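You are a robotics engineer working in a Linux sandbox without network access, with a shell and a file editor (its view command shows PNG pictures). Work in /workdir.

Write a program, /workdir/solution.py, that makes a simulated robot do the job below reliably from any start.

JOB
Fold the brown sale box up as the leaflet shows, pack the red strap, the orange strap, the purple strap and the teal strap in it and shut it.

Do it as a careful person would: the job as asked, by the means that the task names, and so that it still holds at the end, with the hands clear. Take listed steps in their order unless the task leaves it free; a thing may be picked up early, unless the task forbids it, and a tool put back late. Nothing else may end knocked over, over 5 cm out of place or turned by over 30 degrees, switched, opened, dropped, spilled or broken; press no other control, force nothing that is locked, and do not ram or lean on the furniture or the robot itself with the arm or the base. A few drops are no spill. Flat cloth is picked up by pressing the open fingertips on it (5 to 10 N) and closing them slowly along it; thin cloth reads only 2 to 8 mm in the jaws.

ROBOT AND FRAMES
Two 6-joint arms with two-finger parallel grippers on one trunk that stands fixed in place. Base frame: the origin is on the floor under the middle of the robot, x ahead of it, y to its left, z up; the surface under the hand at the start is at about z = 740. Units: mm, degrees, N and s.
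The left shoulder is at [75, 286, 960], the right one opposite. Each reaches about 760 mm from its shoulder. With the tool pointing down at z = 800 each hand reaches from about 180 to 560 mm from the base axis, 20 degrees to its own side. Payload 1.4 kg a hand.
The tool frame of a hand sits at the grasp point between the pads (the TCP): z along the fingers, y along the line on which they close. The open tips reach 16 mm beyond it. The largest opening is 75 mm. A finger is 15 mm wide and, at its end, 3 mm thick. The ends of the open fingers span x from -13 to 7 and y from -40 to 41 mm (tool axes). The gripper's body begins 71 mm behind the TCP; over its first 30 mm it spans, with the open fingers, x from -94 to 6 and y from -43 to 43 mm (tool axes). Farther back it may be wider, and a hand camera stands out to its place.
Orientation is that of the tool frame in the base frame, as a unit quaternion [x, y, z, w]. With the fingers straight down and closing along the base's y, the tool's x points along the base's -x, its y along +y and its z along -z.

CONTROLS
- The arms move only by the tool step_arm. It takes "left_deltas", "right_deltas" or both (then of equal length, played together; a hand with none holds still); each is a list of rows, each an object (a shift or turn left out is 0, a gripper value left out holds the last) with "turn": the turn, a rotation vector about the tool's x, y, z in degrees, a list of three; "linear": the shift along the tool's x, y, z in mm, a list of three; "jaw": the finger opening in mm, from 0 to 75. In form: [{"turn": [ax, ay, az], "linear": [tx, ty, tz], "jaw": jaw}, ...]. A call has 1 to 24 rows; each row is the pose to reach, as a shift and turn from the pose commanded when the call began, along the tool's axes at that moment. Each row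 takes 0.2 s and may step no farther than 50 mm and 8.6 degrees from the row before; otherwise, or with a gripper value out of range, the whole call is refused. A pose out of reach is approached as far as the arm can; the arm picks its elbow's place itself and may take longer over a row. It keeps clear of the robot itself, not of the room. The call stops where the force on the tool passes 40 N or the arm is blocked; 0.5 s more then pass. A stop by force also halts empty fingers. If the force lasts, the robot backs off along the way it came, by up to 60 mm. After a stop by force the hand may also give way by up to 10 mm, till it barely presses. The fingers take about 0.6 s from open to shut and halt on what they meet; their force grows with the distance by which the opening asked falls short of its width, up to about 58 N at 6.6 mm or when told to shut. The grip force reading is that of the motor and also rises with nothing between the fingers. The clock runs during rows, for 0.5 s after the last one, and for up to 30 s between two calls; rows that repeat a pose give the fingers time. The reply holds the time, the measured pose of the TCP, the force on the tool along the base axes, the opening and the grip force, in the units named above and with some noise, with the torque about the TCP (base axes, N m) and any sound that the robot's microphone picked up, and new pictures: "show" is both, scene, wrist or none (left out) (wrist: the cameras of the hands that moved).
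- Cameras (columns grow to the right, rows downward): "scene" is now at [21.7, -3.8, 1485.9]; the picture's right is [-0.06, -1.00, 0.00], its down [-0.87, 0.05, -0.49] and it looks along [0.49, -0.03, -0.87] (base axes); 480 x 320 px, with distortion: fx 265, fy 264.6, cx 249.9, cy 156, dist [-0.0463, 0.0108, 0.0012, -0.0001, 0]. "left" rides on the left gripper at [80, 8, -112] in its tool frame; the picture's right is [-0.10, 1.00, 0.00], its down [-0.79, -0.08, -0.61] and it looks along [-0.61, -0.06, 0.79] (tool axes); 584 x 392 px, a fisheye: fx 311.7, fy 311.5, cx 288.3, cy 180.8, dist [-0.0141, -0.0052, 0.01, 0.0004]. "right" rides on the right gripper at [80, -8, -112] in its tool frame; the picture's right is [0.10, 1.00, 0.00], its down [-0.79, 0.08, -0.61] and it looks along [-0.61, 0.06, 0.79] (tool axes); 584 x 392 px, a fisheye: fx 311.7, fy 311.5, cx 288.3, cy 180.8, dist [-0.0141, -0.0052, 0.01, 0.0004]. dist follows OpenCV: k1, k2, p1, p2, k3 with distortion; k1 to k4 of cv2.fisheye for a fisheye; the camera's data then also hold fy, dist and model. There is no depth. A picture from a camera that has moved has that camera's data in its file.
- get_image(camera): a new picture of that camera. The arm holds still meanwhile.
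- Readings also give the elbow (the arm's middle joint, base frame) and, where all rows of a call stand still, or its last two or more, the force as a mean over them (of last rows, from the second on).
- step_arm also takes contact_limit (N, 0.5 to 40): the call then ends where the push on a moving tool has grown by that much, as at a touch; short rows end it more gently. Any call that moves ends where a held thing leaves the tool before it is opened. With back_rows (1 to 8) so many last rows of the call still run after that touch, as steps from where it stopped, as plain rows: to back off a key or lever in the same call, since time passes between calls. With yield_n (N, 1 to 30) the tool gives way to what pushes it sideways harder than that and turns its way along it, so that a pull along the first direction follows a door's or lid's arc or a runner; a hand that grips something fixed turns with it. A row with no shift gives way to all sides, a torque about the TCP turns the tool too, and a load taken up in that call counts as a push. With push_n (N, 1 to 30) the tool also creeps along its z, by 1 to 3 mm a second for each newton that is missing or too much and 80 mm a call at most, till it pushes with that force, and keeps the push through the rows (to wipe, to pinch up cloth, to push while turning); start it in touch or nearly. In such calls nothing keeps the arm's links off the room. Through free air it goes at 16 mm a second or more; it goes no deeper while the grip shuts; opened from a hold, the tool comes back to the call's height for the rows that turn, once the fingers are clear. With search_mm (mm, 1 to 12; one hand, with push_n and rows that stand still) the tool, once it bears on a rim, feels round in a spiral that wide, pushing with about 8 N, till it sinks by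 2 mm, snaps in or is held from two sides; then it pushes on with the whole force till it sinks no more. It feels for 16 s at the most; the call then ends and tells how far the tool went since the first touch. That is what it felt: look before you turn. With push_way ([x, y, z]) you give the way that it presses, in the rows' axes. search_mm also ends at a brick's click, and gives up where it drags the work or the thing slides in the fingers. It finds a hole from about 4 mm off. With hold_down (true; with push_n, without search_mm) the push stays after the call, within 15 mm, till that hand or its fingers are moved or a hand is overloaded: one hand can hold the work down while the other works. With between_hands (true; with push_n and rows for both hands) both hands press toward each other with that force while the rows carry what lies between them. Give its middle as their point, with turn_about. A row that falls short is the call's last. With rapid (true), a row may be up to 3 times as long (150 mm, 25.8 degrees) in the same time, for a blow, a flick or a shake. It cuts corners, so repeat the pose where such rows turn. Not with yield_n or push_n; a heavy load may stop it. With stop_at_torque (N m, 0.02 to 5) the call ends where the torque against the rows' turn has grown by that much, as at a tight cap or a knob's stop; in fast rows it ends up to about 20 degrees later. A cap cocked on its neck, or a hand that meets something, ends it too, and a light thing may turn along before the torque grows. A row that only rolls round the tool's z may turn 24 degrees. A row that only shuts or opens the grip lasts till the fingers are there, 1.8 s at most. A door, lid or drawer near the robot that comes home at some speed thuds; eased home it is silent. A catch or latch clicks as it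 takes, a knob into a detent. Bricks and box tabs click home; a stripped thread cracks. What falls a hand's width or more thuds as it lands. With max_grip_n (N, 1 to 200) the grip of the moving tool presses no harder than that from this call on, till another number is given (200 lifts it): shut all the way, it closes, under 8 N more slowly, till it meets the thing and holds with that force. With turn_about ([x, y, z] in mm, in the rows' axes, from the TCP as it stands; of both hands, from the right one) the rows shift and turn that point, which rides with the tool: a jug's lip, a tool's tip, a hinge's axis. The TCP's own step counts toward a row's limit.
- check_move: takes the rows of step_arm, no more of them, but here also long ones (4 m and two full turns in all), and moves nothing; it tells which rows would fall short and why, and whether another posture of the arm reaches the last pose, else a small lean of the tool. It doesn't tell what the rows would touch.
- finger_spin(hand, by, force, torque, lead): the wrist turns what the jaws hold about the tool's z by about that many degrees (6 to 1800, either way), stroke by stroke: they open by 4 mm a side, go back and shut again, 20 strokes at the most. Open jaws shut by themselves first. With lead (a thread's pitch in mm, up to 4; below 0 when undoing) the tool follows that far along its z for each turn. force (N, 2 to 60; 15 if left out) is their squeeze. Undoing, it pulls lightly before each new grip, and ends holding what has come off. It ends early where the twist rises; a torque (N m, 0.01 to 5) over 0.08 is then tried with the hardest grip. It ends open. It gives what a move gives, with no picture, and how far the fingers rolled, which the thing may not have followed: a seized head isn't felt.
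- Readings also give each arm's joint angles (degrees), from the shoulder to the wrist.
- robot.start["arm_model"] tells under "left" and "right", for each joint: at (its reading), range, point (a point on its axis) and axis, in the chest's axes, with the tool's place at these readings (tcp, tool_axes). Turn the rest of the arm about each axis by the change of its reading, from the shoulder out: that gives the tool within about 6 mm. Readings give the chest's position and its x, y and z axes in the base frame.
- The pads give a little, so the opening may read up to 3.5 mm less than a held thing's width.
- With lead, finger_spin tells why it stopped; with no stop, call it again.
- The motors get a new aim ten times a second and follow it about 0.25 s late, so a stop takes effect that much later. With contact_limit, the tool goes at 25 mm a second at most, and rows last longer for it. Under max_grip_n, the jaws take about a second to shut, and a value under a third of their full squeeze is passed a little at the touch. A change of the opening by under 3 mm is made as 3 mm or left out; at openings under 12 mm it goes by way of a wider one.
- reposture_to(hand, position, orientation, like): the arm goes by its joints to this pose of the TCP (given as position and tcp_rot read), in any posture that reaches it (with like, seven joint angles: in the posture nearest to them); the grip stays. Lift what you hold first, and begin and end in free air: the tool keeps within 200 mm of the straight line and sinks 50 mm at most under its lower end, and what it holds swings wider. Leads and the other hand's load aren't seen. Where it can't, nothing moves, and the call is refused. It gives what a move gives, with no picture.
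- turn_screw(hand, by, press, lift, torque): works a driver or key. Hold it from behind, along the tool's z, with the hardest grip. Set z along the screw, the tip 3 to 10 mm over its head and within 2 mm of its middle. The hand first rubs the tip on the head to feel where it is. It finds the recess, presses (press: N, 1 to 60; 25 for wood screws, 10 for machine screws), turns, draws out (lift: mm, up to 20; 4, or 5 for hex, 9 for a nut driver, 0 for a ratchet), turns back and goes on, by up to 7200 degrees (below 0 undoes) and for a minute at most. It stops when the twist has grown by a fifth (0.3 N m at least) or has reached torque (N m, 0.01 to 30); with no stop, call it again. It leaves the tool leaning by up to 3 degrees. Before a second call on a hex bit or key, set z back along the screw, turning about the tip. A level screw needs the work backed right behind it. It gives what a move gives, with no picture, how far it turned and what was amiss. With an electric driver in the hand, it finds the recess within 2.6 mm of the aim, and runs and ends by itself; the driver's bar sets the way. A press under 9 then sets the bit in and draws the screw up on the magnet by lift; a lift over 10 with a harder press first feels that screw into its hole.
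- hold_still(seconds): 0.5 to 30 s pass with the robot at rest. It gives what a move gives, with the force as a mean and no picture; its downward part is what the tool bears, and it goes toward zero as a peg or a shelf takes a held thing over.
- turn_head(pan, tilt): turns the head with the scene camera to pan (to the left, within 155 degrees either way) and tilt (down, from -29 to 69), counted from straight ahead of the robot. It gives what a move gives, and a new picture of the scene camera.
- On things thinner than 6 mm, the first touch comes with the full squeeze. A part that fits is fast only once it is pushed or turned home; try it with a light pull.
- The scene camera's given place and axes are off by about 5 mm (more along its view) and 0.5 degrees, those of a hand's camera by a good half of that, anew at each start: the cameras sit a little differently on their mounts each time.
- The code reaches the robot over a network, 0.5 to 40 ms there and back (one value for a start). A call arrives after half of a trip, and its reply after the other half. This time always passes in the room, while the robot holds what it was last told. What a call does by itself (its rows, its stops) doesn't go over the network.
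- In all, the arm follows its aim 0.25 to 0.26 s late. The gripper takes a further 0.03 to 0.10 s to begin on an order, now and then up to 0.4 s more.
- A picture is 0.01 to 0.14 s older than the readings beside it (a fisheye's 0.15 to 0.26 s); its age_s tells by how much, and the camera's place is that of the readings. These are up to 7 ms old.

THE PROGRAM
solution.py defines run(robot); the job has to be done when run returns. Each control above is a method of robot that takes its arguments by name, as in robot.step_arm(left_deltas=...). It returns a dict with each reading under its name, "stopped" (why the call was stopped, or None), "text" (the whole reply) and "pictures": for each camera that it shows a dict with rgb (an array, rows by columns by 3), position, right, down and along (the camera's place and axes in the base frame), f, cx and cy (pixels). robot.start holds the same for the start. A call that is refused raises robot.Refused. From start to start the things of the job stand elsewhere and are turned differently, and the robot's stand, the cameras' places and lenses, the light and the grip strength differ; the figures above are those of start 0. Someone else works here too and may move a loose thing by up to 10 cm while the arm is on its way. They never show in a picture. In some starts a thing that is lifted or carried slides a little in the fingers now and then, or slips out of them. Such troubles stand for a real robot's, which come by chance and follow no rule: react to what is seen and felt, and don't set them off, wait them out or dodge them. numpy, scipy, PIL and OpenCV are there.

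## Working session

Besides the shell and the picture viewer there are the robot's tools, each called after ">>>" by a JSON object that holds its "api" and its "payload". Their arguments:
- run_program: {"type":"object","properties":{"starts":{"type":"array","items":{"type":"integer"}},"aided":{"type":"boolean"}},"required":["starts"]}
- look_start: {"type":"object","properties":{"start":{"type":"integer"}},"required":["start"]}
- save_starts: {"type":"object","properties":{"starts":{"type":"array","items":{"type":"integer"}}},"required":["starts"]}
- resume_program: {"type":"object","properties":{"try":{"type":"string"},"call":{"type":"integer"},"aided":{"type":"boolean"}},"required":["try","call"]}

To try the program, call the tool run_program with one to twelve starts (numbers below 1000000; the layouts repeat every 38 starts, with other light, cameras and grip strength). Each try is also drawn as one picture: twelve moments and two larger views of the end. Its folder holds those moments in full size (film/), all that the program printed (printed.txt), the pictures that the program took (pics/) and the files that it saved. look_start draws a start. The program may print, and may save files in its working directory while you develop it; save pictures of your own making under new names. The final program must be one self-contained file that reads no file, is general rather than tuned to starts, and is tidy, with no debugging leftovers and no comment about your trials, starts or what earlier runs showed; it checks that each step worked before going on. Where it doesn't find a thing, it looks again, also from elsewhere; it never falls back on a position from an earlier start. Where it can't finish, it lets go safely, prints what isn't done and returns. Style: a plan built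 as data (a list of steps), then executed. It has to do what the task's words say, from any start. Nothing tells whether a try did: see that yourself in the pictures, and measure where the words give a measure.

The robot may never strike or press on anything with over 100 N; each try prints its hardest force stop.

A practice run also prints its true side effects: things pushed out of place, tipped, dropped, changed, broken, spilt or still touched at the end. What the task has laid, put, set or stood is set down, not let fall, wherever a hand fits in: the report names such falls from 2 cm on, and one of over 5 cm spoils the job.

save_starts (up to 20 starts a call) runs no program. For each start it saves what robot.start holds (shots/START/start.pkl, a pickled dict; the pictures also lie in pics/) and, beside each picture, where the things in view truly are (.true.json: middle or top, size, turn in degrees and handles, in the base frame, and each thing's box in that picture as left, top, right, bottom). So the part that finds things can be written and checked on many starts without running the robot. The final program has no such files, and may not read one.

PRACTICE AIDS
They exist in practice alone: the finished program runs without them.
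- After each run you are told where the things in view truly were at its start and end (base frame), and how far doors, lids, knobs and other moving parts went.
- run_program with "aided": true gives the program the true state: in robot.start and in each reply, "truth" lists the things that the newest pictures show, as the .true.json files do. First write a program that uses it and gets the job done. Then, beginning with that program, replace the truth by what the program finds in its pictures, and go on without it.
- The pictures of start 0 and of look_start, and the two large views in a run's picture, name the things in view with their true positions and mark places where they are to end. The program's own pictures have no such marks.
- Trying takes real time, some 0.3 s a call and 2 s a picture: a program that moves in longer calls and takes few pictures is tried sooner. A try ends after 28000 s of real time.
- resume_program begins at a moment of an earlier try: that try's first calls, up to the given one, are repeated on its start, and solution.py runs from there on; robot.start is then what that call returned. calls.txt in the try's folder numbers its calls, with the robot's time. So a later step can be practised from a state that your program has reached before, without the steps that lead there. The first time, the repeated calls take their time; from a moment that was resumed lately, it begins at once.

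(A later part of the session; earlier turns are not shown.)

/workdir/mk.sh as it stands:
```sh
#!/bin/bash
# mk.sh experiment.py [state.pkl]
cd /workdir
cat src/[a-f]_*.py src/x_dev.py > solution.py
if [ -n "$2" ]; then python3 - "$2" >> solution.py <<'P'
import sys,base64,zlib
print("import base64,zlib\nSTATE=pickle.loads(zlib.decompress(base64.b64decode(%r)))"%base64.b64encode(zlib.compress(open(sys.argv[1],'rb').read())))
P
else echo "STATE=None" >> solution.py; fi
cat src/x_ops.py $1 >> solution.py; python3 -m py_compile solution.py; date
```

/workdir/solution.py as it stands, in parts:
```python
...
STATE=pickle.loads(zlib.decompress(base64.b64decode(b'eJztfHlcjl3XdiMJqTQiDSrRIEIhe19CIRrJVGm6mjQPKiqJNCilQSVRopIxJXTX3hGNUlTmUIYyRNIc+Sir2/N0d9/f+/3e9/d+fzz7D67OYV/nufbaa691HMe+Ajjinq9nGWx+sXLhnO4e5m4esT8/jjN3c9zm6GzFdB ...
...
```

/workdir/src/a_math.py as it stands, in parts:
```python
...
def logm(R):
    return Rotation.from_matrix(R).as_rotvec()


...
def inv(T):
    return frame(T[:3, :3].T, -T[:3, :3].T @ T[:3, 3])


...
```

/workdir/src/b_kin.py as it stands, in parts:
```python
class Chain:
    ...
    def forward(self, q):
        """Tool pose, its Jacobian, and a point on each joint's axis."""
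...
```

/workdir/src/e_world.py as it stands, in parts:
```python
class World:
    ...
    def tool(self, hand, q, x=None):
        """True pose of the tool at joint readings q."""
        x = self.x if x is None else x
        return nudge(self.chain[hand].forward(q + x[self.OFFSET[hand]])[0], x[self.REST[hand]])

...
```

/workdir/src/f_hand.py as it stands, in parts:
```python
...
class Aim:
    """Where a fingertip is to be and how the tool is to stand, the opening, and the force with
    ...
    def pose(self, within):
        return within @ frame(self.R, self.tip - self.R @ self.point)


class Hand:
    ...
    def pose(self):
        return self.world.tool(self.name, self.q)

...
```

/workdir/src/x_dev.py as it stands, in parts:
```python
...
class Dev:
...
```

>>> {"api": "resume_program", "payload": {"try": "023_start13", "call": 19, "aided": true}}

```text
start 13: the program ran to its end; ended at 145 s after 76 calls; force stops 0; side effects: sale box lid is still touched; picture: runs/028_start13/film.png
truly, at the start (base frame, mm): brown sale box middle [345.0, -121.0, 741.0], turned 8.0 degrees; red strap middle [468.0, 271.0, 750.0], turned -33.0 degrees; brown sale box inside top [345.0, -119.0, 743.0], turned 8.0 degrees; orange strap middle [312.0, 317.0, 750.0], turned 73.0 degrees; purple strap middle [283.0, -417.0, 750.0], turned -105.0 degrees; teal strap middle [393.0, -394.0, 750.0], turned 39.0 degrees; brown sale box inner wall middle [369.0, -286.0, 741.0], turned to 0.0 degrees (shut 90.0, open 0.0); brown sale box wall top middle [365.0, -259.0, 741.0], turned to -0.0 degrees (shut 90.0, open 0.0); brown sale box back wall middle [330.0, -11.0, 741.0], turned to -0.0 degrees (shut 90.0, open 0.0); brown sale box lid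 middle [315.0, 94.0, 741.0], turned to 0.0 degrees (shut 90.0, open 0.0); brown sale box left back ear middle [225.0, -26.0, 741.0], turned to 0.0 degrees (shut 90.0, open 0.0); brown sale box left lid wing middle [219.0, 84.0, 741.0], turned to 0.0 degrees (shut 90.0, open 0.0); brown sale box front wall middle [361.0, -231.0, 741.0], turned to -0.0 degrees (shut 90.0, open 0.0); brown sale box left front ear middle [256.0, -247.0, 741.0], turned to -0.0 degrees (shut 90.0, open 0.0); brown sale box right front ear middle [466.0, -217.0, 741.0], turned to -0.0 degrees (shut 90.0, open 0.0); brown sale box right lid wing middle [409.0, 111.0, 741.0], turned to 0.0 degrees (shut 90.0, open 0.0)
truly, at the end (base frame, mm): brown sale box middle [322.0, -122.0, 742.0], turned 5.0 degrees; red strap middle [468.0, 271.0, 750.0], turned -33.0 degrees; brown sale box inside top [322.0, -121.0, 743.0], turned 5.0 degrees; orange strap middle [312.0, 317.0, 750.0], turned 73.0 degrees; purple strap middle [283.0, -417.0, 750.0], turned -105.0 degrees; teal strap middle [393.0, -394.0, 750.0], turned 39.0 degrees; brown sale box back wall middle [312.0, -12.0, 741.0], turned to -0.0 degrees (shut 90.0, open 0.0); brown sale box lid middle [302.0, 94.0, 741.0], turned to 0.0 degrees (shut 90.0, open 0.0); brown sale box left front ear middle [227.0, -244.0, 742.0], turned to 0.0 degrees (shut 90.0, open 0.0); brown sale box front wall middle [333.0, -233.0, 742.0], turned to 0.0 degrees (shut 90.0, open 0.0); brown sale box wall top middle [335.0, -261.0, 742.0], turned to -0.0 degrees (shut 90.0, open 0.0); brown sale box left back ear middle [206.0, -22.0, 742.0], turned to 0.0 degrees (shut 90.0, open 0.0); brown sale box right back ear middle [415.0, -2.0, 751.0], turned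 to 0.0 degrees (shut 90.0, open 0.0); brown sale box left lid wing middle [206.0, 88.0, 741.0], turned to 0.0 degrees (shut 90.0, open 0.0); brown sale box inner wall middle [338.0, -288.0, 742.0], turned to -0.0 degrees (shut 90.0, open 0.0); brown sale box right lid wing middle [397.0, 106.0, 742.0], turned to 0.1 degrees (shut 90.0, open 0.0)
truly, parts that move: brown sale box inner wall turns from 90 (shut) to 0 (open) degrees: 0 at the start, 0 to 0 on the way, -0 at the end; brown sale box wall top turns from 90 (shut) to 0 (open) degrees: -0 at the start, -0 to -0 on the way, -0 at the end; brown sale box back wall turns from 90 (shut) to 0 (open) degrees: -0 at the start, -0 to 0.1 on the way, -0 at the end; brown sale box lid turns from 90 (shut) to 0 (open) degrees: 0 at the start, 0 to 0 on the way, 0 at the end; brown sale box left back ear turns from 90 (shut) to 0 (open) degrees: 0 at the start, 0 to 0 on the way, 0 at the end; brown sale box left lid wing turns from 90 (shut) to 0 (open) degrees: 0 at the start, 0 to 0 on the way, 0 at the end; brown sale box front wall turns from 90 (shut) to 0 (open) degrees: -0 at the start, -0 to 0.1 on the way, 0 at the end; brown sale box left front ear turns from 90 (shut) to 0 (open) degrees: -0 at the start, -0 to -0 on the way, 0 at the end
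ar as the arm can: row 1 (row 1: the arm would meet the robot's body; short by 12.0 mm and 1.0 degrees)
   !! right hand out of reach, approached as far as the arm can: row 1 (row 1: the arm would meet the robot's body; short by 29.0 mm and 5.0 degrees)
   !! stop stopped in row 7 (right hand): the arm was blocked (hand on something outside); the commanded pose is now the measured one
 d20 | -3: w51 x14  | 27: w21 x3  | rest 
   !! right hand out of reach, approached as far as the arm can: row 1 (row 1: the arm would meet the robot's body; short by 18.0 mm and 1.0 degrees)
   !! right hand out of reach, approached as far as the arm can: row 1 (row 1: the arm would meet the robot's body; short by 12.0 mm and 1.0 degrees)
   !! right hand out of reach, approached as far as the arm can: row 1 (row 1: the arm would meet the robot's body; short by 35.0 mm and 5.0 degrees)
   !! stop stopped in row 7 (right hand): the arm was blocked (hand on something outside); the commanded pose is now the measured one
 d21 | -3: w63 x20  | 27: w21 x11  | rest 
   !! right hand out of reach, approached as far as the arm can: row 2 (row 2: the arm would meet the robot's body; short by 15.0 mm and 0.0 degrees)
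   !! right hand out of reach, approached as far as the arm can: row 1 (row 1: the arm would meet the robot's body; short by 11.0 mm and 1.0 degrees)
   !! right hand out of reach, approached as far as the arm can: row 1 (row 1: the arm would meet the robot's body; short by 31.0 mm and 5.0 degrees)
   !! stop stopped in row 7 (right hand): the arm was blocked (hand on something outside); the commanded pose is now the measured one
 d26 | -2: w57 x17  | 15: w8 x-2  | 15: w0 x1  | 25: w0 x3  | rest 
== mark sides call 70
  look right 0.82 box [ 324.7 -111. ] 6.0 err [ -3.8 -10.7] -1.0 
  look None 0.81 box [ 329.2 -112. ] 5.2 err [-8.1 -9.3] -0.2 
   !! left hand out of reach, approached as far as the arm can: row 3 (row 3: the arm would meet the robot's body; short by 24.0 mm and 4.0 degrees)
ear | 30  | 90  | 120  | 150  | r tip [  67.5 -105.    75.9] F[-1.  1. -2.] w0 g0 | box+0+0+0° 
   !! right hand out of reach, approached as far as the arm can: row 2 (row 2: the arm would meet the robot's body; short by 5.0 mm and 0.0 degrees)
ear | 30  | 90  | 120  | 150  | r tip [ -56.1 -110.3   72.7] F[ 1.  0. -2.] w0 g0 | box+0+0+0° 
== mark ears call 93
  look right 0.94 box [ 327.2 -119.4] 6.1 err [-5.4 -2. ] -1.1 
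  look None 0.87 box [ 328.5 -115.5] 5.2 err [-7.  -5.9] -0.2
```

```bash
cd /workdir; head -12 runs/028_start13/printed.txt | cut -c1-250; sed -n 1,60p runs/028_start13/calls.txt | tr '\n' ';' | cut -c1-900
```

```text
 d20 | -3: w67 x19  | 27: w40 x25 S+ 3 | rest 
 d21 | -3: w65 x17  | 27: w60 x23 S+ 44 | rest S+ 16
 d26 | -2: w68 x24 S+ 18 | 15: w62 x27 S+ 44 | 15: w62 x28 S+ 46 | 25: w44 x9 S+ 47 | rest S+ 23
   !! right hand out of reach, approached as far as the arm can: row 2 (row 2: the arm would meet the robot's body; short by 14.0 mm and 0.0 degrees)
   !! right hand out of reach, approached as far as the arm can: row 1 (row 1: the arm would meet the robot's body; short by 12.0 mm and 1.0 degrees)
   !! right hand out of reach, approached as far as the arm can: row 1 (row 1: the arm would meet the robot's body; short by 29.0 mm and 5.0 degrees)
   !! stop stopped in row 7 (right hand): the arm was blocked (hand on something outside); the commanded pose is now the measured one
 d20 | -3: w51 x14  | 27: w21 x3  | rest 
   !! right hand out of reach, approached as far as the arm can: row 1 (row 1: the arm would meet the robot's body; short by 18.0 mm and 1.0 degrees)
   !! right hand out of reach, approached as far as the arm can: row 1 (row 1: the arm would meet the robot's body; short by 12.0 mm and 1.0 degrees)
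   !! right hand out of reach, approached as far as the arm can: row 1 (row 1: the arm would meet the robot's body; short by 35.0 mm and 5.0 degrees)
   !! stop stopped in row 7 (right hand): the arm was blocked (hand on something outside); the commanded pose is now the measured one
1 2.1 s step_arm;2 3.3 s step_arm;3 3.3 s get_image;4 6.3 s step_arm;5 6.3 s get_image;6 9.9 s step_arm;7 9.9 s get_image;8 14.5 s step_arm;9 14.5 s get_image;10 15.7 s step_arm;11 18.0 s step_arm;12 20.0 s step_arm;13 20.0 s get_image;14 23.6 s step_arm;15 23.6 s get_image;16 28.1 s step_arm;17 28.2 s get_image;18 29.1 s step_arm;19 31.7 s step_arm;20 35.2 s step_arm;21 35.2 s get_image;22 37.1 s step_arm;23 38.2 s step_arm;24 40.0 s step_arm;25 41.3 s step_arm;26 43.4 s step_arm;27 46.1 s step_arm;28 47.4 s step_arm;29 47.5 s get_image;30 49.3 s step_arm;31 50.4 s step_arm;32 51.6 s step_arm;33 53.3 s step_arm;34 54.7 s step_arm;35 56.2 s step_arm;36 59.0 s step_arm;37 60.3 s step_arm;38 60.3 s get_image;39 62.3 s step_arm;40 63.5 s step_arm;41 64.6 s step_arm;42 66.3 s step_arm;43 67.7 s step_arm;44 69.6 s step_arm;45 71.2 s step_arm;46 74.1 s step_arm;47 77.1 s step_arm;48 79.2 s ste
```

View /workdir/runs/028_start13/film.png

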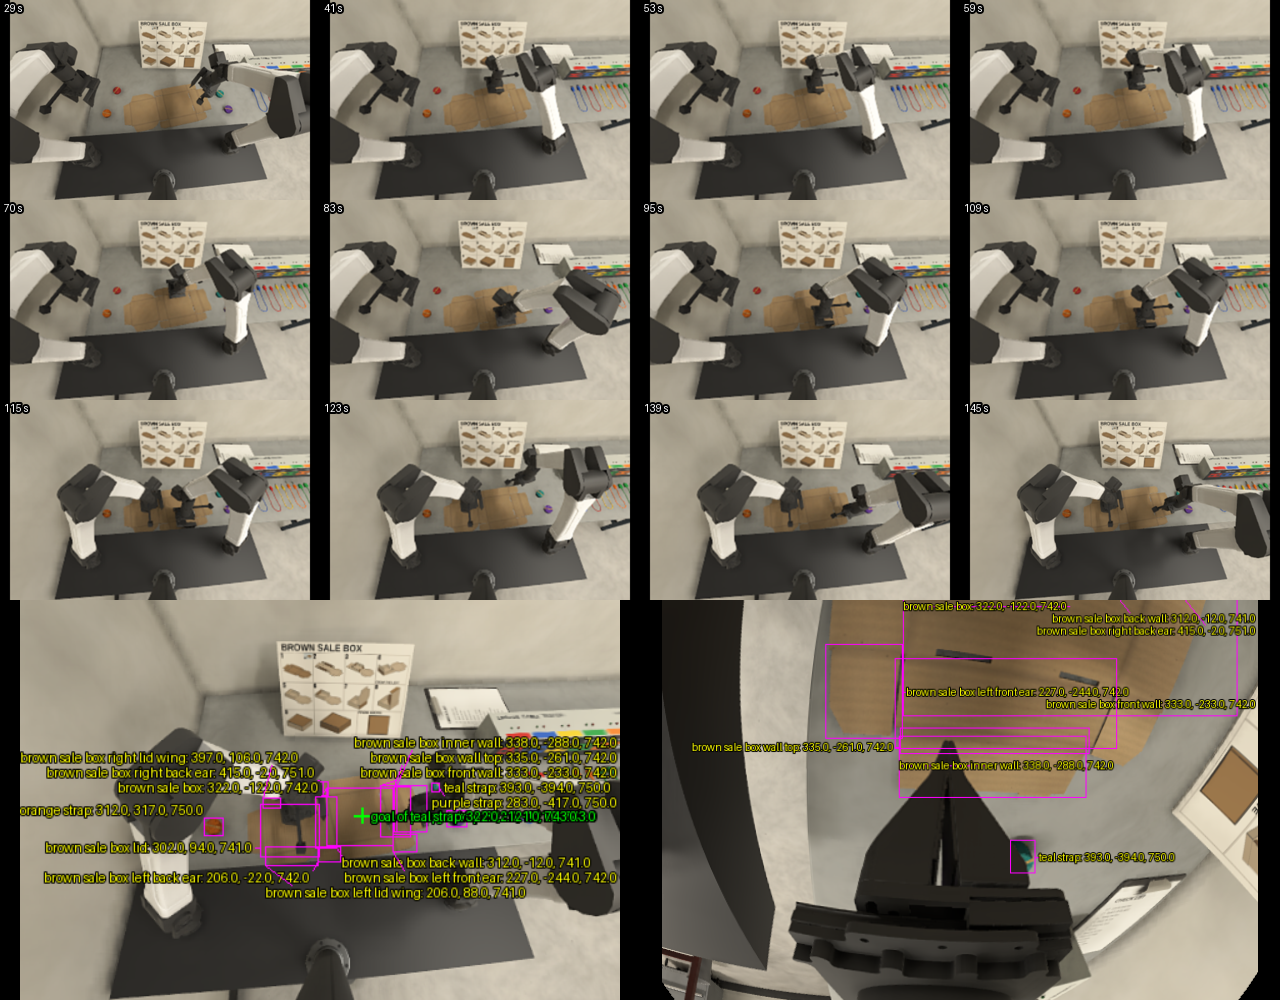

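```bash
cd /workdir; cat > e.py <<'E'
import re
def probe(D,h,Ts):
    back=inv(h.chain.forward(h.sent)[0]); rows=[dict(linear=(back@T)[:3,3].tolist(),turn=np.degrees(logm((back@T)[:3,:3])).tolist(),jaw=75.) for T in Ts]
    r=D.r.r.check_move(**{h.name+'_deltas':rows}); m=re.search(r'row (\d+): ([^;]*)',r['text'])
    return (int(m.group(1)),m.group(2)) if m else (None,'')
def run(robot):
    D=Dev(robot,STATE); h=D.R
    for y in (-130,0):
      for az,tw,t in ((90,0,0),(0,0,0),(-60,0,0),(90,0,30),(90,180,25),(0,0,30),(90,90,30)):
        R=tool(az,tw,t); o=[]
        for z in (-30,0,40,100):
            xs=np.arange(400,160,-10)[:23]; xs=np.minimum(xs,400 if tw!=180 else 300)
            Ts=[Aim((xs[0],y,860),R,75).pose(np.eye(4))]+[Aim((x,y,740+z),R,75).pose(np.eye(4)) for x in xs]
            k,why=probe(D,h,Ts); o.append('%s %s'%(xs[k-2] if k and k>1 else k,why[-9:]))
        print(y,(az,tw,t),o)
E
./mk.sh e.py runs/023_start13/state_init.pkl
```

```text
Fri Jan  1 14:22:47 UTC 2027
```

>>> {"api": "resume_program", "payload": {"try": "023_start13", "call": 19}}

```text
start 13: the program ran to its end; ended at 33 s after 56 calls; force stops 0; side effects: none; picture: runs/029_start13/film.png
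truly, at the start (base frame, mm): brown sale box middle [345.0, -121.0, 741.0], turned 8.0 degrees; red strap middle [468.0, 271.0, 750.0], turned -33.0 degrees; brown sale box inside top [345.0, -119.0, 743.0], turned 8.0 degrees; orange strap middle [312.0, 317.0, 750.0], turned 73.0 degrees; purple strap middle [283.0, -417.0, 750.0], turned -105.0 degrees; teal strap middle [393.0, -394.0, 750.0], turned 39.0 degrees; brown sale box inner wall middle [369.0, -286.0, 741.0], turned to 0.0 degrees (shut 90.0, open 0.0); brown sale box wall top middle [365.0, -259.0, 741.0], turned to -0.0 degrees (shut 90.0, open 0.0); brown sale box back wall middle [330.0, -11.0, 741.0], turned to -0.0 degrees (shut 90.0, open 0.0); brown sale box lid middle [315.0, 94.0, 741.0], turned to 0.0 degrees (shut 90.0, open 0.0); brown sale box left back ear middle [225.0, -26.0, 741.0], turned to 0.0 degrees (shut 90.0, open 0.0); brown sale box left lid wing middle [219.0, 84.0, 741.0], turned to 0.0 degrees (shut 90.0, open 0.0); brown sale box front wall middle [361.0, -231.0, 741.0], turned to -0.0 degrees (shut 90.0, open 0.0); brown sale box left front ear middle [256.0, -247.0, 741.0], turned to -0.0 degrees (shut 90.0, open 0.0); brown sale box right front ear middle [466.0, -217.0, 741.0], turned to -0.0 degrees (shut 90.0, open 0.0); brown sale box right lid wing middle [409.0, 111.0, 741.0], turned to 0.0 degrees (shut 90.0, open 0.0)
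truly, at the end (base frame, mm): brown sale box middle [345.0, -121.0, 741.0], turned 8.0 degrees; red strap middle [468.0, 271.0, 750.0], turned -33.0 degrees; brown sale box inside top [345.0, -119.0, 743.0], turned 8.0 degrees; orange strap middle [312.0, 317.0, 750.0], turned 73.0 degrees; purple strap middle [283.0, -417.0, 750.0], turned -105.0 degrees; teal strap middle [393.0, -394.0, 750.0], turned 39.0 degrees; brown sale box left front ear middle [256.0, -247.0, 741.0], turned to -0.0 degrees (shut 90.0, open 0.0); brown sale box inner wall middle [369.0, -286.0, 741.0], turned to 0.0 degrees (shut 90.0, open 0.0); brown sale box wall top middle [365.0, -259.0, 741.0], turned to -0.0 degrees (shut 90.0, open 0.0); brown sale box lid flap middle [300.0, 195.0, 741.0], turned to 0.0 degrees (shut 90.0, open 0.0); brown sale box front wall middle [361.0, -231.0, 741.0], turned to -0.0 degrees (shut 90.0, open 0.0); brown sale box left side middle [240.0, -136.0, 741.0], turned to 0.0 degrees (shut 90.0, open 0.0); brown sale box right front ear middle [466.0, -217.0, 741.0], turned to -0.0 degrees (shut 90.0, open 0.0); brown sale box lid middle [315.0, 94.0, 741.0], turned to 0.0 degrees (shut 90.0, open 0.0); brown sale box left lid wing middle [219.0, 84.0, 741.0], turned to 0.0 degrees (shut 90.0, open 0.0); brown sale box right lid wing middle [409.0, 111.0, 741.0], turned to 0.0 degrees (shut 90.0, open 0.0)
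truly, parts that move: brown sale box inner wall turns from 90 (shut) to 0 (open) degrees: 0 at the start, 0 to 0 on the way, 0 at the end; brown sale box wall top turns from 90 (shut) to 0 (open) degrees: -0 at the start, -0 to -0 on the way, -0 at the end; brown sale box back wall turns from 90 (shut) to 0 (open) degrees: -0 at the start, -0 to -0 on the way, -0 at the end; brown sale box lid turns from 90 (shut) to 0 (open) degrees: 0 at the start, 0 to 0 on the way, 0 at the end; brown sale box left back ear turns from 90 (shut) to 0 (open) degrees: 0 at the start, 0 to 0 on the way, 0 at the end; brown sale box left lid wing turns from 90 (shut) to 0 (open) degrees: 0 at the start, 0 to 0 on the way, 0 at the end; brown sale box front wall turns from 90 (shut) to 0 (open) degrees: -0 at the start, -0 to -0 on the way, -0 at the end; brown sale box left front ear turns from 90 (shut) to 0 (open) degrees: -0 at the start, -0 to -0 on the way, -0 at the end
-130 (90, 0, 0) ["220 ot's body", "220 ot's body", "220 ot's body", "200 ot's body"]
-130 (0, 0, 0) ["260 ot's body", 'None ', 'None ', 'None ']
-130 (-60, 0, 0) ["220 ot's body", "210 ot's body", "210 ot's body", "200 ot's body"]
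-130 (90, 0, 30) ["270 ot's body", "260 ot's body", "250 ot's body", "230 ot's body"]
-130 (90, 180, 25) ["180 ot's body", "190 ot's body", "190 ot's body", "190 ot's body"]
-130 (0, 0, 30) ["310 ot's body", "320 ot's body", "310 ot's body", 'None ']
-130 (90, 90, 30) ["220 ot's body", "220 ot's body", "220 ot's body", "200 ot's body"]
0 (90, 0, 0) ["220 ot's body", "220 ot's body", "220 ot's body", "200 ot's body"]
0 (0, 0, 0) ["260 ot's body", 'None ', 'None ', 'None ']
0 (-60, 0, 0) ["220 ot's body", "210 ot's body", "210 ot's body", "200 ot's body"]
0 (90, 0, 30) ["270 ot's body", "260 ot's body", "250 ot's body", "230 ot's body"]
0 (90, 180, 25) ['1 shoulder)', '1 shoulder)', '1 shoulder)', '1 shoulder)']
0 (0, 0, 30) ["310 ot's body", "320 ot's body", "320 ot's body", 'None ']
0 (90, 90, 30) ["220 ot's body", "220 ot's body", "220 ot's body", "200 ot's body"]
```

```bash
cd /workdir && ls && wc -l src/*.py && cat mk.sh && cat src/a_math.py src/b_kin.py src/c_model.py
```

```text
__pycache__
cam.py
e.py
ex.py
geo.py
kin.py
last.sh
lib0.py
lib1.py
mk.sh
mont.py
pics
reach.py
runs
shots
show.py
solution.py
src
start0
stiff.py
t1.py
t2.py
t3.py
t4.py
t5.py
t6.py
t7.py
t8.py
tk.py
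v
   67 src/a_math.py
   41 src/b_kin.py
   82 src/c_model.py
   78 src/d_view.py
  141 src/e_world.py
  113 src/f_hand.py
   49 src/x_cal.py
   67 src/x_dev.py
   49 src/x_fin.py
   30 src/x_ops.py
  717 total
#!/bin/bash
# mk.sh experiment.py [state.pkl]
cd /workdir
cat src/[a-f]_*.py src/x_dev.py > solution.py
if [ -n "$2" ]; then python3 - "$2" >> solution.py <<'P'
import sys,base64,zlib
print("import base64,zlib\nSTATE=pickle.loads(zlib.decompress(base64.b64decode(%r)))"%base64.b64encode(zlib.compress(open(sys.argv[1],'rb').read())))
P
else echo "STATE=None" >> solution.py; fi
cat src/x_ops.py $1 >> solution.py; python3 -m py_compile solution.py; date
import numpy as np
import cv2
from scipy.ndimage import map_coordinates
from scipy.spatial.transform import Rotation

X, Y, Z = np.eye(3)
DOWN = np.diag([-1., 1., -1.])
HANDS = ('left', 'right')


def vec(*v):
    return np.array(v, float)


def unit(v):
    return v / np.linalg.norm(v, axis=-1, keepdims=True)


def expm(v):
    return Rotation.from_rotvec(v).as_matrix()


def logm(R):
    return Rotation.from_matrix(R).as_rotvec()


def rot(axis, deg):
    return expm(unit(np.asarray(axis, float)) * np.radians(deg))


def heading(deg):
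    return rot(Z, deg) @ X


def wrap(deg):
    return (deg + 180) % 360 - 180


def frame(R=np.eye(3), p=(0, 0, 0)):
    T = np.eye(4)
    T[:3, :3], T[:3, 3] = R, p
    return T


def inv(T):
    return frame(T[:3, :3].T, -T[:3, :3].T @ T[:3, 3])


def apply(T, P):
    return np.asarray(P, float) @ T[:3, :3].T + T[:3, 3]


def nudge(T, d):
    """T shifted by d[:3] (mm) and turned in place by d[3:] (rad), in the axes it is given in."""
    return frame(expm(d[3:]) @ T[:3, :3], T[:3, 3] + d[:3])


def gap(T, U):
    """The d for which nudge(U, d) is T."""
    return np.r_[T[:3, 3] - U[:3, 3], logm(T[:3, :3] @ U[:3, :3].T)]


def tool(body, toward=0., tilt=0.):
    """Fingers down with the gripper's body on the side of heading `body`, then leant so that
    they point toward heading `toward`."""
    return rot(heading(toward - 90), tilt) @ rot(Z, body) @ DOWN


class Chain:
    """Kinematics of one arm; angles in radians."""
    JOINTS = [0, 1, 3, 4, 5, 6]
    STRAIGHT = np.radians(14)

    def __init__(self, start, hand):
        model = start['arm_model'][hand]
        chest = frame(np.array(start['chest axes'], float).T, start['chest position'])
        pick = lambda key: np.array(model[key], float)[self.JOINTS]
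        self.at, self.limits = np.radians(pick('at')), np.radians(pick('range'))
        self.limits[2, 0] = self.STRAIGHT
        self.points, self.axes = apply(chest, pick('point')), unit(pick('axis') @ chest[:3, :3].T)
        self.home = chest @ frame(expm(logm(np.array(model['tool_axes'], float).T)), model['tcp'])

    def forward(self, q):
        """Tool pose, its Jacobian, and a point on each joint's axis."""
        R, t, points, axes = np.eye(3), np.zeros(3), [], []
        for turn, point, axis in zip(expm(self.axes * (q - self.at)[:, None]), self.points, self.axes):
            points.append(R @ point + t)
            axes.append(R @ axis)
            t = t + R @ (point - turn @ point)
            R = R @ turn
        T, points, axes = frame(R, t) @ self.home, np.array(points), np.array(axes)
        return T, np.r_[np.cross(axes, T[:3, 3] - points).T, axes.T], points

    def solve(self, T, q=None, offset=np.zeros(6)):
        """Joint angles for T, and the degrees left to the nearest limit (below 0: out of reach)."""
        q = np.radians([0, 20, 80, 50, 90, 0.]) if q is None else q.copy()
        weight = vec(1, 1, 1, 200, 200, 200)
        for _ in range(30):
            now, J, _ = self.forward(q)
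            e, J = gap(T, now) * weight, J * weight[:, None]
            if np.linalg.norm(e) < .05:
                break
            step = np.linalg.solve(J.T @ J + 25 * np.eye(6), J.T @ e)
            q += step * min(1, .45 / np.abs(step).max())
            q[2] = max(q[2], self.STRAIGHT + offset[2])
        room = np.degrees(np.minimum(q - offset - self.limits[:, 0], self.limits[:, 1] - q + offset).min())
        return q, room - np.linalg.norm(e)


# The blank, flat, in the box frame: origin on the table under the middle of the base, the lid
# toward +y.  A panel is (parent, point on its crease, way from the crease to the panel, outline).
CARD = 2.8
SIDE, EAR, FRONT, TOP, INNER, BACK, LID, FLAP, WING = 81.5, 83.1, 86.7, 135.6, 142.3, 86.6, 135.6, 298.6, 77.2
SIDE_EDGE, INNER_EDGE, FLAP_EDGE, WING_EDGE = 131., 188.5, 339., 118.


def both_sides(half):
    return half + [(-x, y) for x, y in half[::-1]]


PANELS = {
    'base': (None, None, None, both_sides([(SIDE, -FRONT), (SIDE, BACK)])),
    'front': ('base', (0, -FRONT), -Y, both_sides([(82.5, -TOP), (82.5, -FRONT)])),
    'top': ('front', (0, -TOP), -Y, both_sides([(79, -INNER), (79, -TOP)])),
    'inner': ('top', (0, -INNER), -Y, both_sides([(76.5, -INNER_EDGE), (79, -INNER)])),
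    'back': ('base', (0, BACK), Y, both_sides([(82.5, BACK), (82.5, LID)])),
    'lid': ('back', (0, LID), Y, both_sides([(WING, LID), (WING, FLAP)])),
    'flap': ('lid', (0, FLAP), Y, both_sides([(73, FLAP), (61, FLAP_EDGE)]))}
for mark, s in (('+', 1), ('-', -1)):
    for name, parent, crease, way, outline in (
            ('side', 'base', (SIDE, 0), s * X,
             [(SIDE, -EAR), (SIDE_EDGE, -EAR), (SIDE_EDGE, EAR), (SIDE, EAR)]),
            ('front ear', 'side' + mark, (0, -EAR), -Y,
             [(84.5, -EAR), (84.5, -141.3), (119.5, -141.3), (129.3, -123), (129.3, -EAR)]),
            ('back ear', 'side' + mark, (0, EAR), Y,
             [(84.5, EAR), (84.5, 139.5), (119.2, 139.5), (129.2, 120), (129.2, EAR)]),
            ('wing', 'lid', (WING, 0), s * X,
             [(WING, 140), (88.5, 146), (98, 155), (109.8, 171.5), (WING_EDGE, 187), (WING_EDGE, 276), (WING, 289.8)])):
        PANELS[name + mark] = (parent, (s * crease[0], crease[1]), way, [(s * x, y) for x, y in outline])
NAMES = list(PANELS)


def placed(angles):
    """Where each panel of the flat blank gets to when its creases stand at these angles."""
    out = {}
    for name, (parent, crease, way, _) in PANELS.items():
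        out[name] = np.eye(4)
        if parent:
            pivot, R = vec(*crease, CARD / 2), rot(np.cross(way, Z), angles.get(name, 0.))
            out[name] = out[parent] @ frame(R, pivot - R @ pivot)
    return out


def family(name):
    return [name] + [n for child in NAMES if PANELS[child][0] == name for n in family(child)]


def outline_marks(spacing=5.):
    """Points along all panel edges (flat blank), their outward normals, panel and edge numbers."""
    points, normals, owners, edges, walls = [], [], [], [], []
    for k, name in enumerate(NAMES):
        corners = np.array([(*c, CARD / 2) for c in PANELS[name][3]])
        walls.append([])
        for i, (a, b) in enumerate(zip(corners, np.roll(corners, -1, 0))):
            out = unit(np.cross(b - a, Z))
            out *= np.sign(out @ (a - corners.mean(0)))
            walls[k].append((*out[:2], out @ a))
            count = int(np.linalg.norm(b - a) / spacing)
            for t in (np.arange(count) + .5) / max(count, 1):
                points.append(a + (b - a) * t), normals.append(out), owners.append(k), edges.append(i)
    return np.array(points), np.array(normals), np.array(owners), np.array(edges), [np.array(w) for w in walls]


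MARKS, MARK_OUT, MARK_PANEL, MARK_EDGE, WALLS = outline_marks()


def first_hit(panels, eye, targets):
    """For rays from the eye through the targets: number of the nearest panel (-1: none) and how
    far along it is met (1: at the target)."""
    which, depth = np.full(len(targets), -1), np.full(len(targets), np.inf)
    for k, name in enumerate(NAMES):
        back = inv(panels[name])
        e, d = apply(back, eye), (targets - eye) @ back[:3, :3].T
        for level in (0, CARD / 2, CARD):
            t = (level - e[2]) / np.where(np.abs(d[:, 2]) < 1e-9, 1e-9, d[:, 2])
            xy = e[:2] + t[:, None] * d[:, :2]
            hit = (t > 0) & (t < depth) & (xy @ WALLS[k][:, :2].T <= WALLS[k][:, 2]).all(1)
            which[hit], depth[hit] = k, t[hit]
    return which, depth
```

```bash
cd /workdir && cat src/d_view.py src/e_world.py
```

```text
class Picture:
    """One camera picture with its lens."""

    def __init__(self, data, hand=None):
        self.data, self.rgb, self.hand = data, np.asarray(data['rgb'], np.float32), hand and hand.name
        axes = np.array([data['right'], data['down'], data['along']], float).T
        self.pose = frame(expm(logm(axes)), data['position'])
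        if hand:
            self.q, self.jaw, self.on_tool = hand.q, hand.width, inv(hand.reading) @ self.pose
        smooth = cv2.GaussianBlur(self.rgb, (0, 0), .7)
        self.light = smooth.mean(2)
        self.brown = (smooth[..., 0] - smooth[..., 2]) / (self.light + 10)

    def project(self, P):
        """Pixels of points given in the camera's own axes."""
        c, k = self.data, self.data['dist']
        x, y, z = np.moveaxis(P, -1, 0)
        if c['model'] == 'fisheye':
            r = np.hypot(x, y) + 1e-9
            t = np.arctan2(r, z)
            scale = t * np.polyval([k[3], k[2], k[1], k[0], 1], t * t) / r
            u, v = x * scale, y * scale
        else:
            a, b = x / np.maximum(z, 1), y / np.maximum(z, 1)
            r2 = np.minimum(a * a + b * b, 2.5)
            scale = np.polyval([k[4], k[1], k[0], 1], r2)
            u = a * scale + 2 * k[2] * a * b + k[3] * (r2 + 2 * a * a)
            v = b * scale + k[2] * (r2 + 2 * b * b) + 2 * k[3] * a * b
        return np.stack([c['cx'] + c['f'] * u, c['cy'] + c['fy'] * v], -1)

    def sample(self, layer, uv, outside=np.nan):
        return map_coordinates(layer, [uv[..., 1], uv[..., 0]], order=1, cval=outside)

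    def finger_end(self, guess):
        """Pixel of the dark fingertip that stands out upward near the guess, or None."""
        u, v = np.round(guess).astype(int)
        patch = self.rgb[v - 22:v + 34, u - 30:u + 31].mean(2)
        dark, clear = np.percentile(patch[-8:], 10), np.median(patch[:8])
        if clear < 1.5 * dark:
            return None
        _, labels = cv2.connectedComponents((patch < .65 * dark + .35 * clear).astype(np.uint8))
        finger = labels == labels[-3, patch[-3].argmin()]
        top = np.flatnonzero(finger.any(1))[0]
        if not 4 < top < 44:
            return None
        middle = int(np.flatnonzero(finger[top + 2]).mean())
        if not 8 < middle < 52:
            return None
        end = patch[top - 4:top + 7, middle - 8:middle + 9]
        dark, clear = np.sort(end[-2:].ravel())[:4].mean(), np.median(end[:2])
        cover = np.clip(1.4 * (clear - end) / (clear - dark) - .2, 0, 1)
        row = np.interp(3, np.maximum.accumulate(cover.sum(1)), np.arange(11))
        band = cover[int(row) + 1:int(row) + 4].sum(0)
        if not 9 < band.sum() < 27:
            return None
        return vec(u - 38 + middle + band @ np.arange(17) / band.sum(), v - 26 + top + row)

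    def card_edges(self, pixels, normals, reach):
        """Looks along each normal for the step from card to background.  Returns how far off it
        lies, where one was found, and where neither the frame nor a gripper is in the way."""
        far = np.ceil(reach.max(initial=3))
        steps = np.arange(-far - 4, far + 4.1, .5)
        lines = pixels[:, None] + normals[:, None] * steps[:, None]
        brown, light = self.sample(self.brown, lines), self.sample(self.light, lines)
        drop = brown[:, 4:-12] - brown[:, 12:-4]
        usable = (light[:, 16:] > .5 * light[:, :-16]) & np.isfinite(drop) & (np.abs(steps[8:-8]) <= reach[:, None])
        drop = np.where(usable, drop, -1)
        rows, best = np.arange(len(pixels)), (drop - .002 * np.abs(steps[8:-8])).argmax(1)
        edge = brown[rows[:, None], best[:, None] + np.arange(17)]
        inside, outside = edge[:, :3].mean(1), edge[:, -3:].mean(1)
        part = np.clip((edge[:, 2:-2] - outside[:, None]) / (inside - outside + 1e-9)[:, None], 0, 1).sum(1)
        miss = steps[best + 2] + .5 * (part - .5)
        found = (drop[rows, best] > .2) & (inside - outside > .2) & np.isfinite(miss)
        card = np.median(light[rows, best][found]) if found.any() else 100
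        middle = len(steps) // 2
        return miss, found, found | (light[:, middle - 8:middle + 9].min(1) > .55 * card)


class World:
    """What is known of the box and of the robot's own errors, as one Kalman filter."""
    BOX, SCENE = slice(0, 3), slice(27, 33)
    OFFSET = {'left': slice(3, 9), 'right': slice(9, 15)}
    REST = {'left': slice(15, 21), 'right': slice(21, 27)}
    CREASE = {name: 32 + k for k, name in enumerate(NAMES) if k}
    REST_SPREAD = vec(1.2, 1.2, 1.2, .004, .004, .004)
    TABLE = 740.

    def __init__(self, start):
        self.chain = {hand: Chain(start, hand) for hand in HANDS}
        self.mount = {hand: np.zeros(6) for hand in HANDS}
        self.seen_at = {hand: np.zeros(6) for hand in HANDS}
        self.x = np.zeros(32 + len(NAMES))
        offsets = np.radians([1, 1, 1.5, 2.5, 2, 2])
        self.P = np.diag(np.r_[30, 30, .1, offsets, offsets, self.REST_SPREAD, self.REST_SPREAD,
                               5, 5, 8, .01, .01, .01, [.003] * (len(NAMES) - 1)] ** 2)

    def box(self, x=None):
        x = self.x if x is None else x
        return frame(expm(Z * x[2]), (x[0], x[1], self.TABLE))

    def angles(self, x=None):
        x = self.x if x is None else x
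        return {name: np.degrees(x[i]) for name, i in self.CREASE.items()}

    def tool(self, hand, q, x=None):
        """True pose of the tool at joint readings q."""
        x = self.x if x is None else x
        return nudge(self.chain[hand].forward(q + x[self.OFFSET[hand]])[0], x[self.REST[hand]])

    def joints(self, hand, T, q=None):
        """Joint readings that truly put the tool at T, and the room left to the limits."""
        offset = self.x[self.OFFSET[hand]]
        q, room = self.chain[hand].solve(nudge(T, -self.x[self.REST[hand]]), None if q is None else q + offset, offset)
        return q - offset, room

    def loosen(self, shift=3., turn=1.5):
        self.P[self.BOX, self.BOX] += np.diag(vec(shift, shift, np.radians(turn)) ** 2)

    def expect(self, name, angle, spread):
        i = self.CREASE[name]
        self.P[i], self.P[:, i] = 0, 0
        self.x[i], self.P[i, i] = np.radians(angle), np.radians(spread) ** 2

    def camera(self, view, x=None):
        """True pose of a view's camera, the point about which its errors turn it, and how it
        moves with the filter's state."""
        x = self.x if x is None else x
        follows = np.zeros((6, len(x)))
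        if view.hand is None:
            follows[:, self.SCENE] = np.eye(6)
            pose = nudge(view.pose, x[self.SCENE])
            return pose, pose[:3, 3], follows
        follows[:, self.OFFSET[view.hand]] = self.chain[view.hand].forward(view.q + x[self.OFFSET[view.hand]])[1]
        follows[:, self.REST[view.hand]] = np.eye(6)
        T = self.tool(view.hand, view.q, x)
        return T @ nudge(view.on_tool, self.mount[view.hand]), T[:3, 3], follows

    def calibrate_mount(self, views):
        """Places a hand's camera on its tool by where the open fingertips show in its pictures."""
        ends = [vec(6.3, side * (views[0].jaw / 2 + 1.7), 15) for side in (-1, 1)]
        pixels = lambda d: views[0].project(apply(inv(nudge(views[0].on_tool, np.r_[d, 0, 0, 0])), ends))
        found = [[p for p in (view.finger_end(guess) for view in views) if p is not None] for guess in pixels([0] * 3)]
        if all(found):
            found, d = np.array([np.median(f, 0) for f in found]), np.zeros(3)
            for _ in range(3):
                J = np.array([(pixels(d + step) - pixels(d)).ravel() for step in np.eye(3)]).T
                d += np.linalg.solve(J.T @ J + .02 * np.eye(3), J.T @ (found - pixels(d)).ravel() - .02 * d)
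            self.mount[views[0].hand][:3] = d

    def rim(self, view, x):
        """The marks on the box's outline against the background: places, outward ways, numbers."""
        box, panels = self.box(x), placed(self.angles(x))
        eye = apply(inv(box), self.camera(view, x)[0][:3, 3])
        T = np.array([panels[name] for name in NAMES])[MARK_PANEL]
        P = np.einsum('nij,nj->ni', T[:, :3, :3], MARKS) + T[:, :3, 3]
        out, up = np.einsum('nij,nj->ni', T[:, :3, :3], MARK_OUT), T[:, :3, 2]
        across = unit(np.cross(np.cross(up, out), P - eye))
        across *= np.sign((across * out).sum(1))[:, None]
        P += up * (CARD / 2 * np.sign((across * up).sum(1)))[:, None]
        step = across * np.linalg.norm(P - eye, axis=1)[:, None]
        free = (first_hit(panels, eye, np.r_[P + .004 * step, P + .02 * step])[0] < 0).reshape(2, -1).all(0)
        return apply(box, P[free]), across[free] @ box[:3, :3].T, np.flatnonzero(free)

    def slopes(self, view, x, P, marks, normals):
        """How the marks move along their normals in the picture with the filter's state."""
        camera, centre, follows = self.camera(view, x)
        pixels = lambda P: (view.project(apply(inv(camera), P)) * normals).sum(1)
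        now = pixels(P)
        g = np.array([(pixels(P + .1 * axis) - now) / .1 for axis in np.eye(3)]).T
        box, panels = self.box(x), placed(self.angles(x))
        J = -np.c_[g, np.cross(P - centre, g)] @ follows
        J[:, :2], J[:, 2] = g[:, :2], np.cross(P - box[:3, 3], g)[:, 2]
        for name, i in self.CREASE.items():
            _, crease, way, _ = PANELS[name]
            T = box @ panels[name]
            moves = np.isin(MARK_PANEL[marks], [NAMES.index(n) for n in family(name)])
            J[:, i] = moves * (np.cross(P - apply(T, (*crease, CARD / 2)), g) @ T[:3, :3] @ np.cross(way, Z))
        return now, J

    def age(self, view):
        """The part of an arm's error that the joint offsets leave over fades as the arm moves."""
        if view.hand:
            keep, i = np.exp(-np.linalg.norm(view.q - self.seen_at[view.hand]) / .5), self.REST[view.hand]
            self.x[i] *= keep
            self.P[i] *= keep
            self.P[:, i] *= keep
            self.P[i, i] += (1 - keep ** 2) * np.diag(self.REST_SPREAD ** 2)
            self.seen_at[view.hand] = view.q

    def fit(self, view, x):
        """Best state for this view, searched from x; its covariance; the marks that agree."""
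        known, spread = np.linalg.inv(self.P), self.P
        for most in (36, 24, 14, 8, 5, 3, 3):
            P, across, marks = self.rim(view, x)
            to_camera = inv(self.camera(view, x)[0])
            pixels = view.project(apply(to_camera, P))
            normals = unit(view.project(apply(to_camera, P + across)) - pixels)
            now, J = self.slopes(view, x, P, marks, normals)
            reach = np.clip(2 + 3 * np.sqrt(np.einsum('ij,jk,ik->i', J, self.P, J)), 3, most)
            miss, found, open_view = view.card_edges(pixels, normals, reach)
            J, miss, reach, step = J[found], miss[found], reach[found], np.zeros(len(x))
            for tight in (1.5, 2.5, 4, 5):
                weight = 1 / (1 + ((miss - J @ step) / np.maximum(.8, reach / tight)) ** 2) / np.maximum(1, reach / 4) ** 2
                spread = np.linalg.inv(known + J.T @ (J * weight[:, None]))
                step = spread @ (J.T @ (weight * miss) - known @ (x - self.x))
            x = x + step
        good = np.abs(miss - J @ step) < 1.5
        return x, spread, marks[found][good], marks[open_view]

    def update(self, view):
        """Takes a view in; returns the share of the box's outline that showed where it should."""
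        self.age(view)
        x, spread, good, tried = self.fit(view, self.x)
        share = len(good) / max(len(tried), 30)
        if share > .5:
            self.x, self.P = x, (spread + spread.T) / 2
        return share
```

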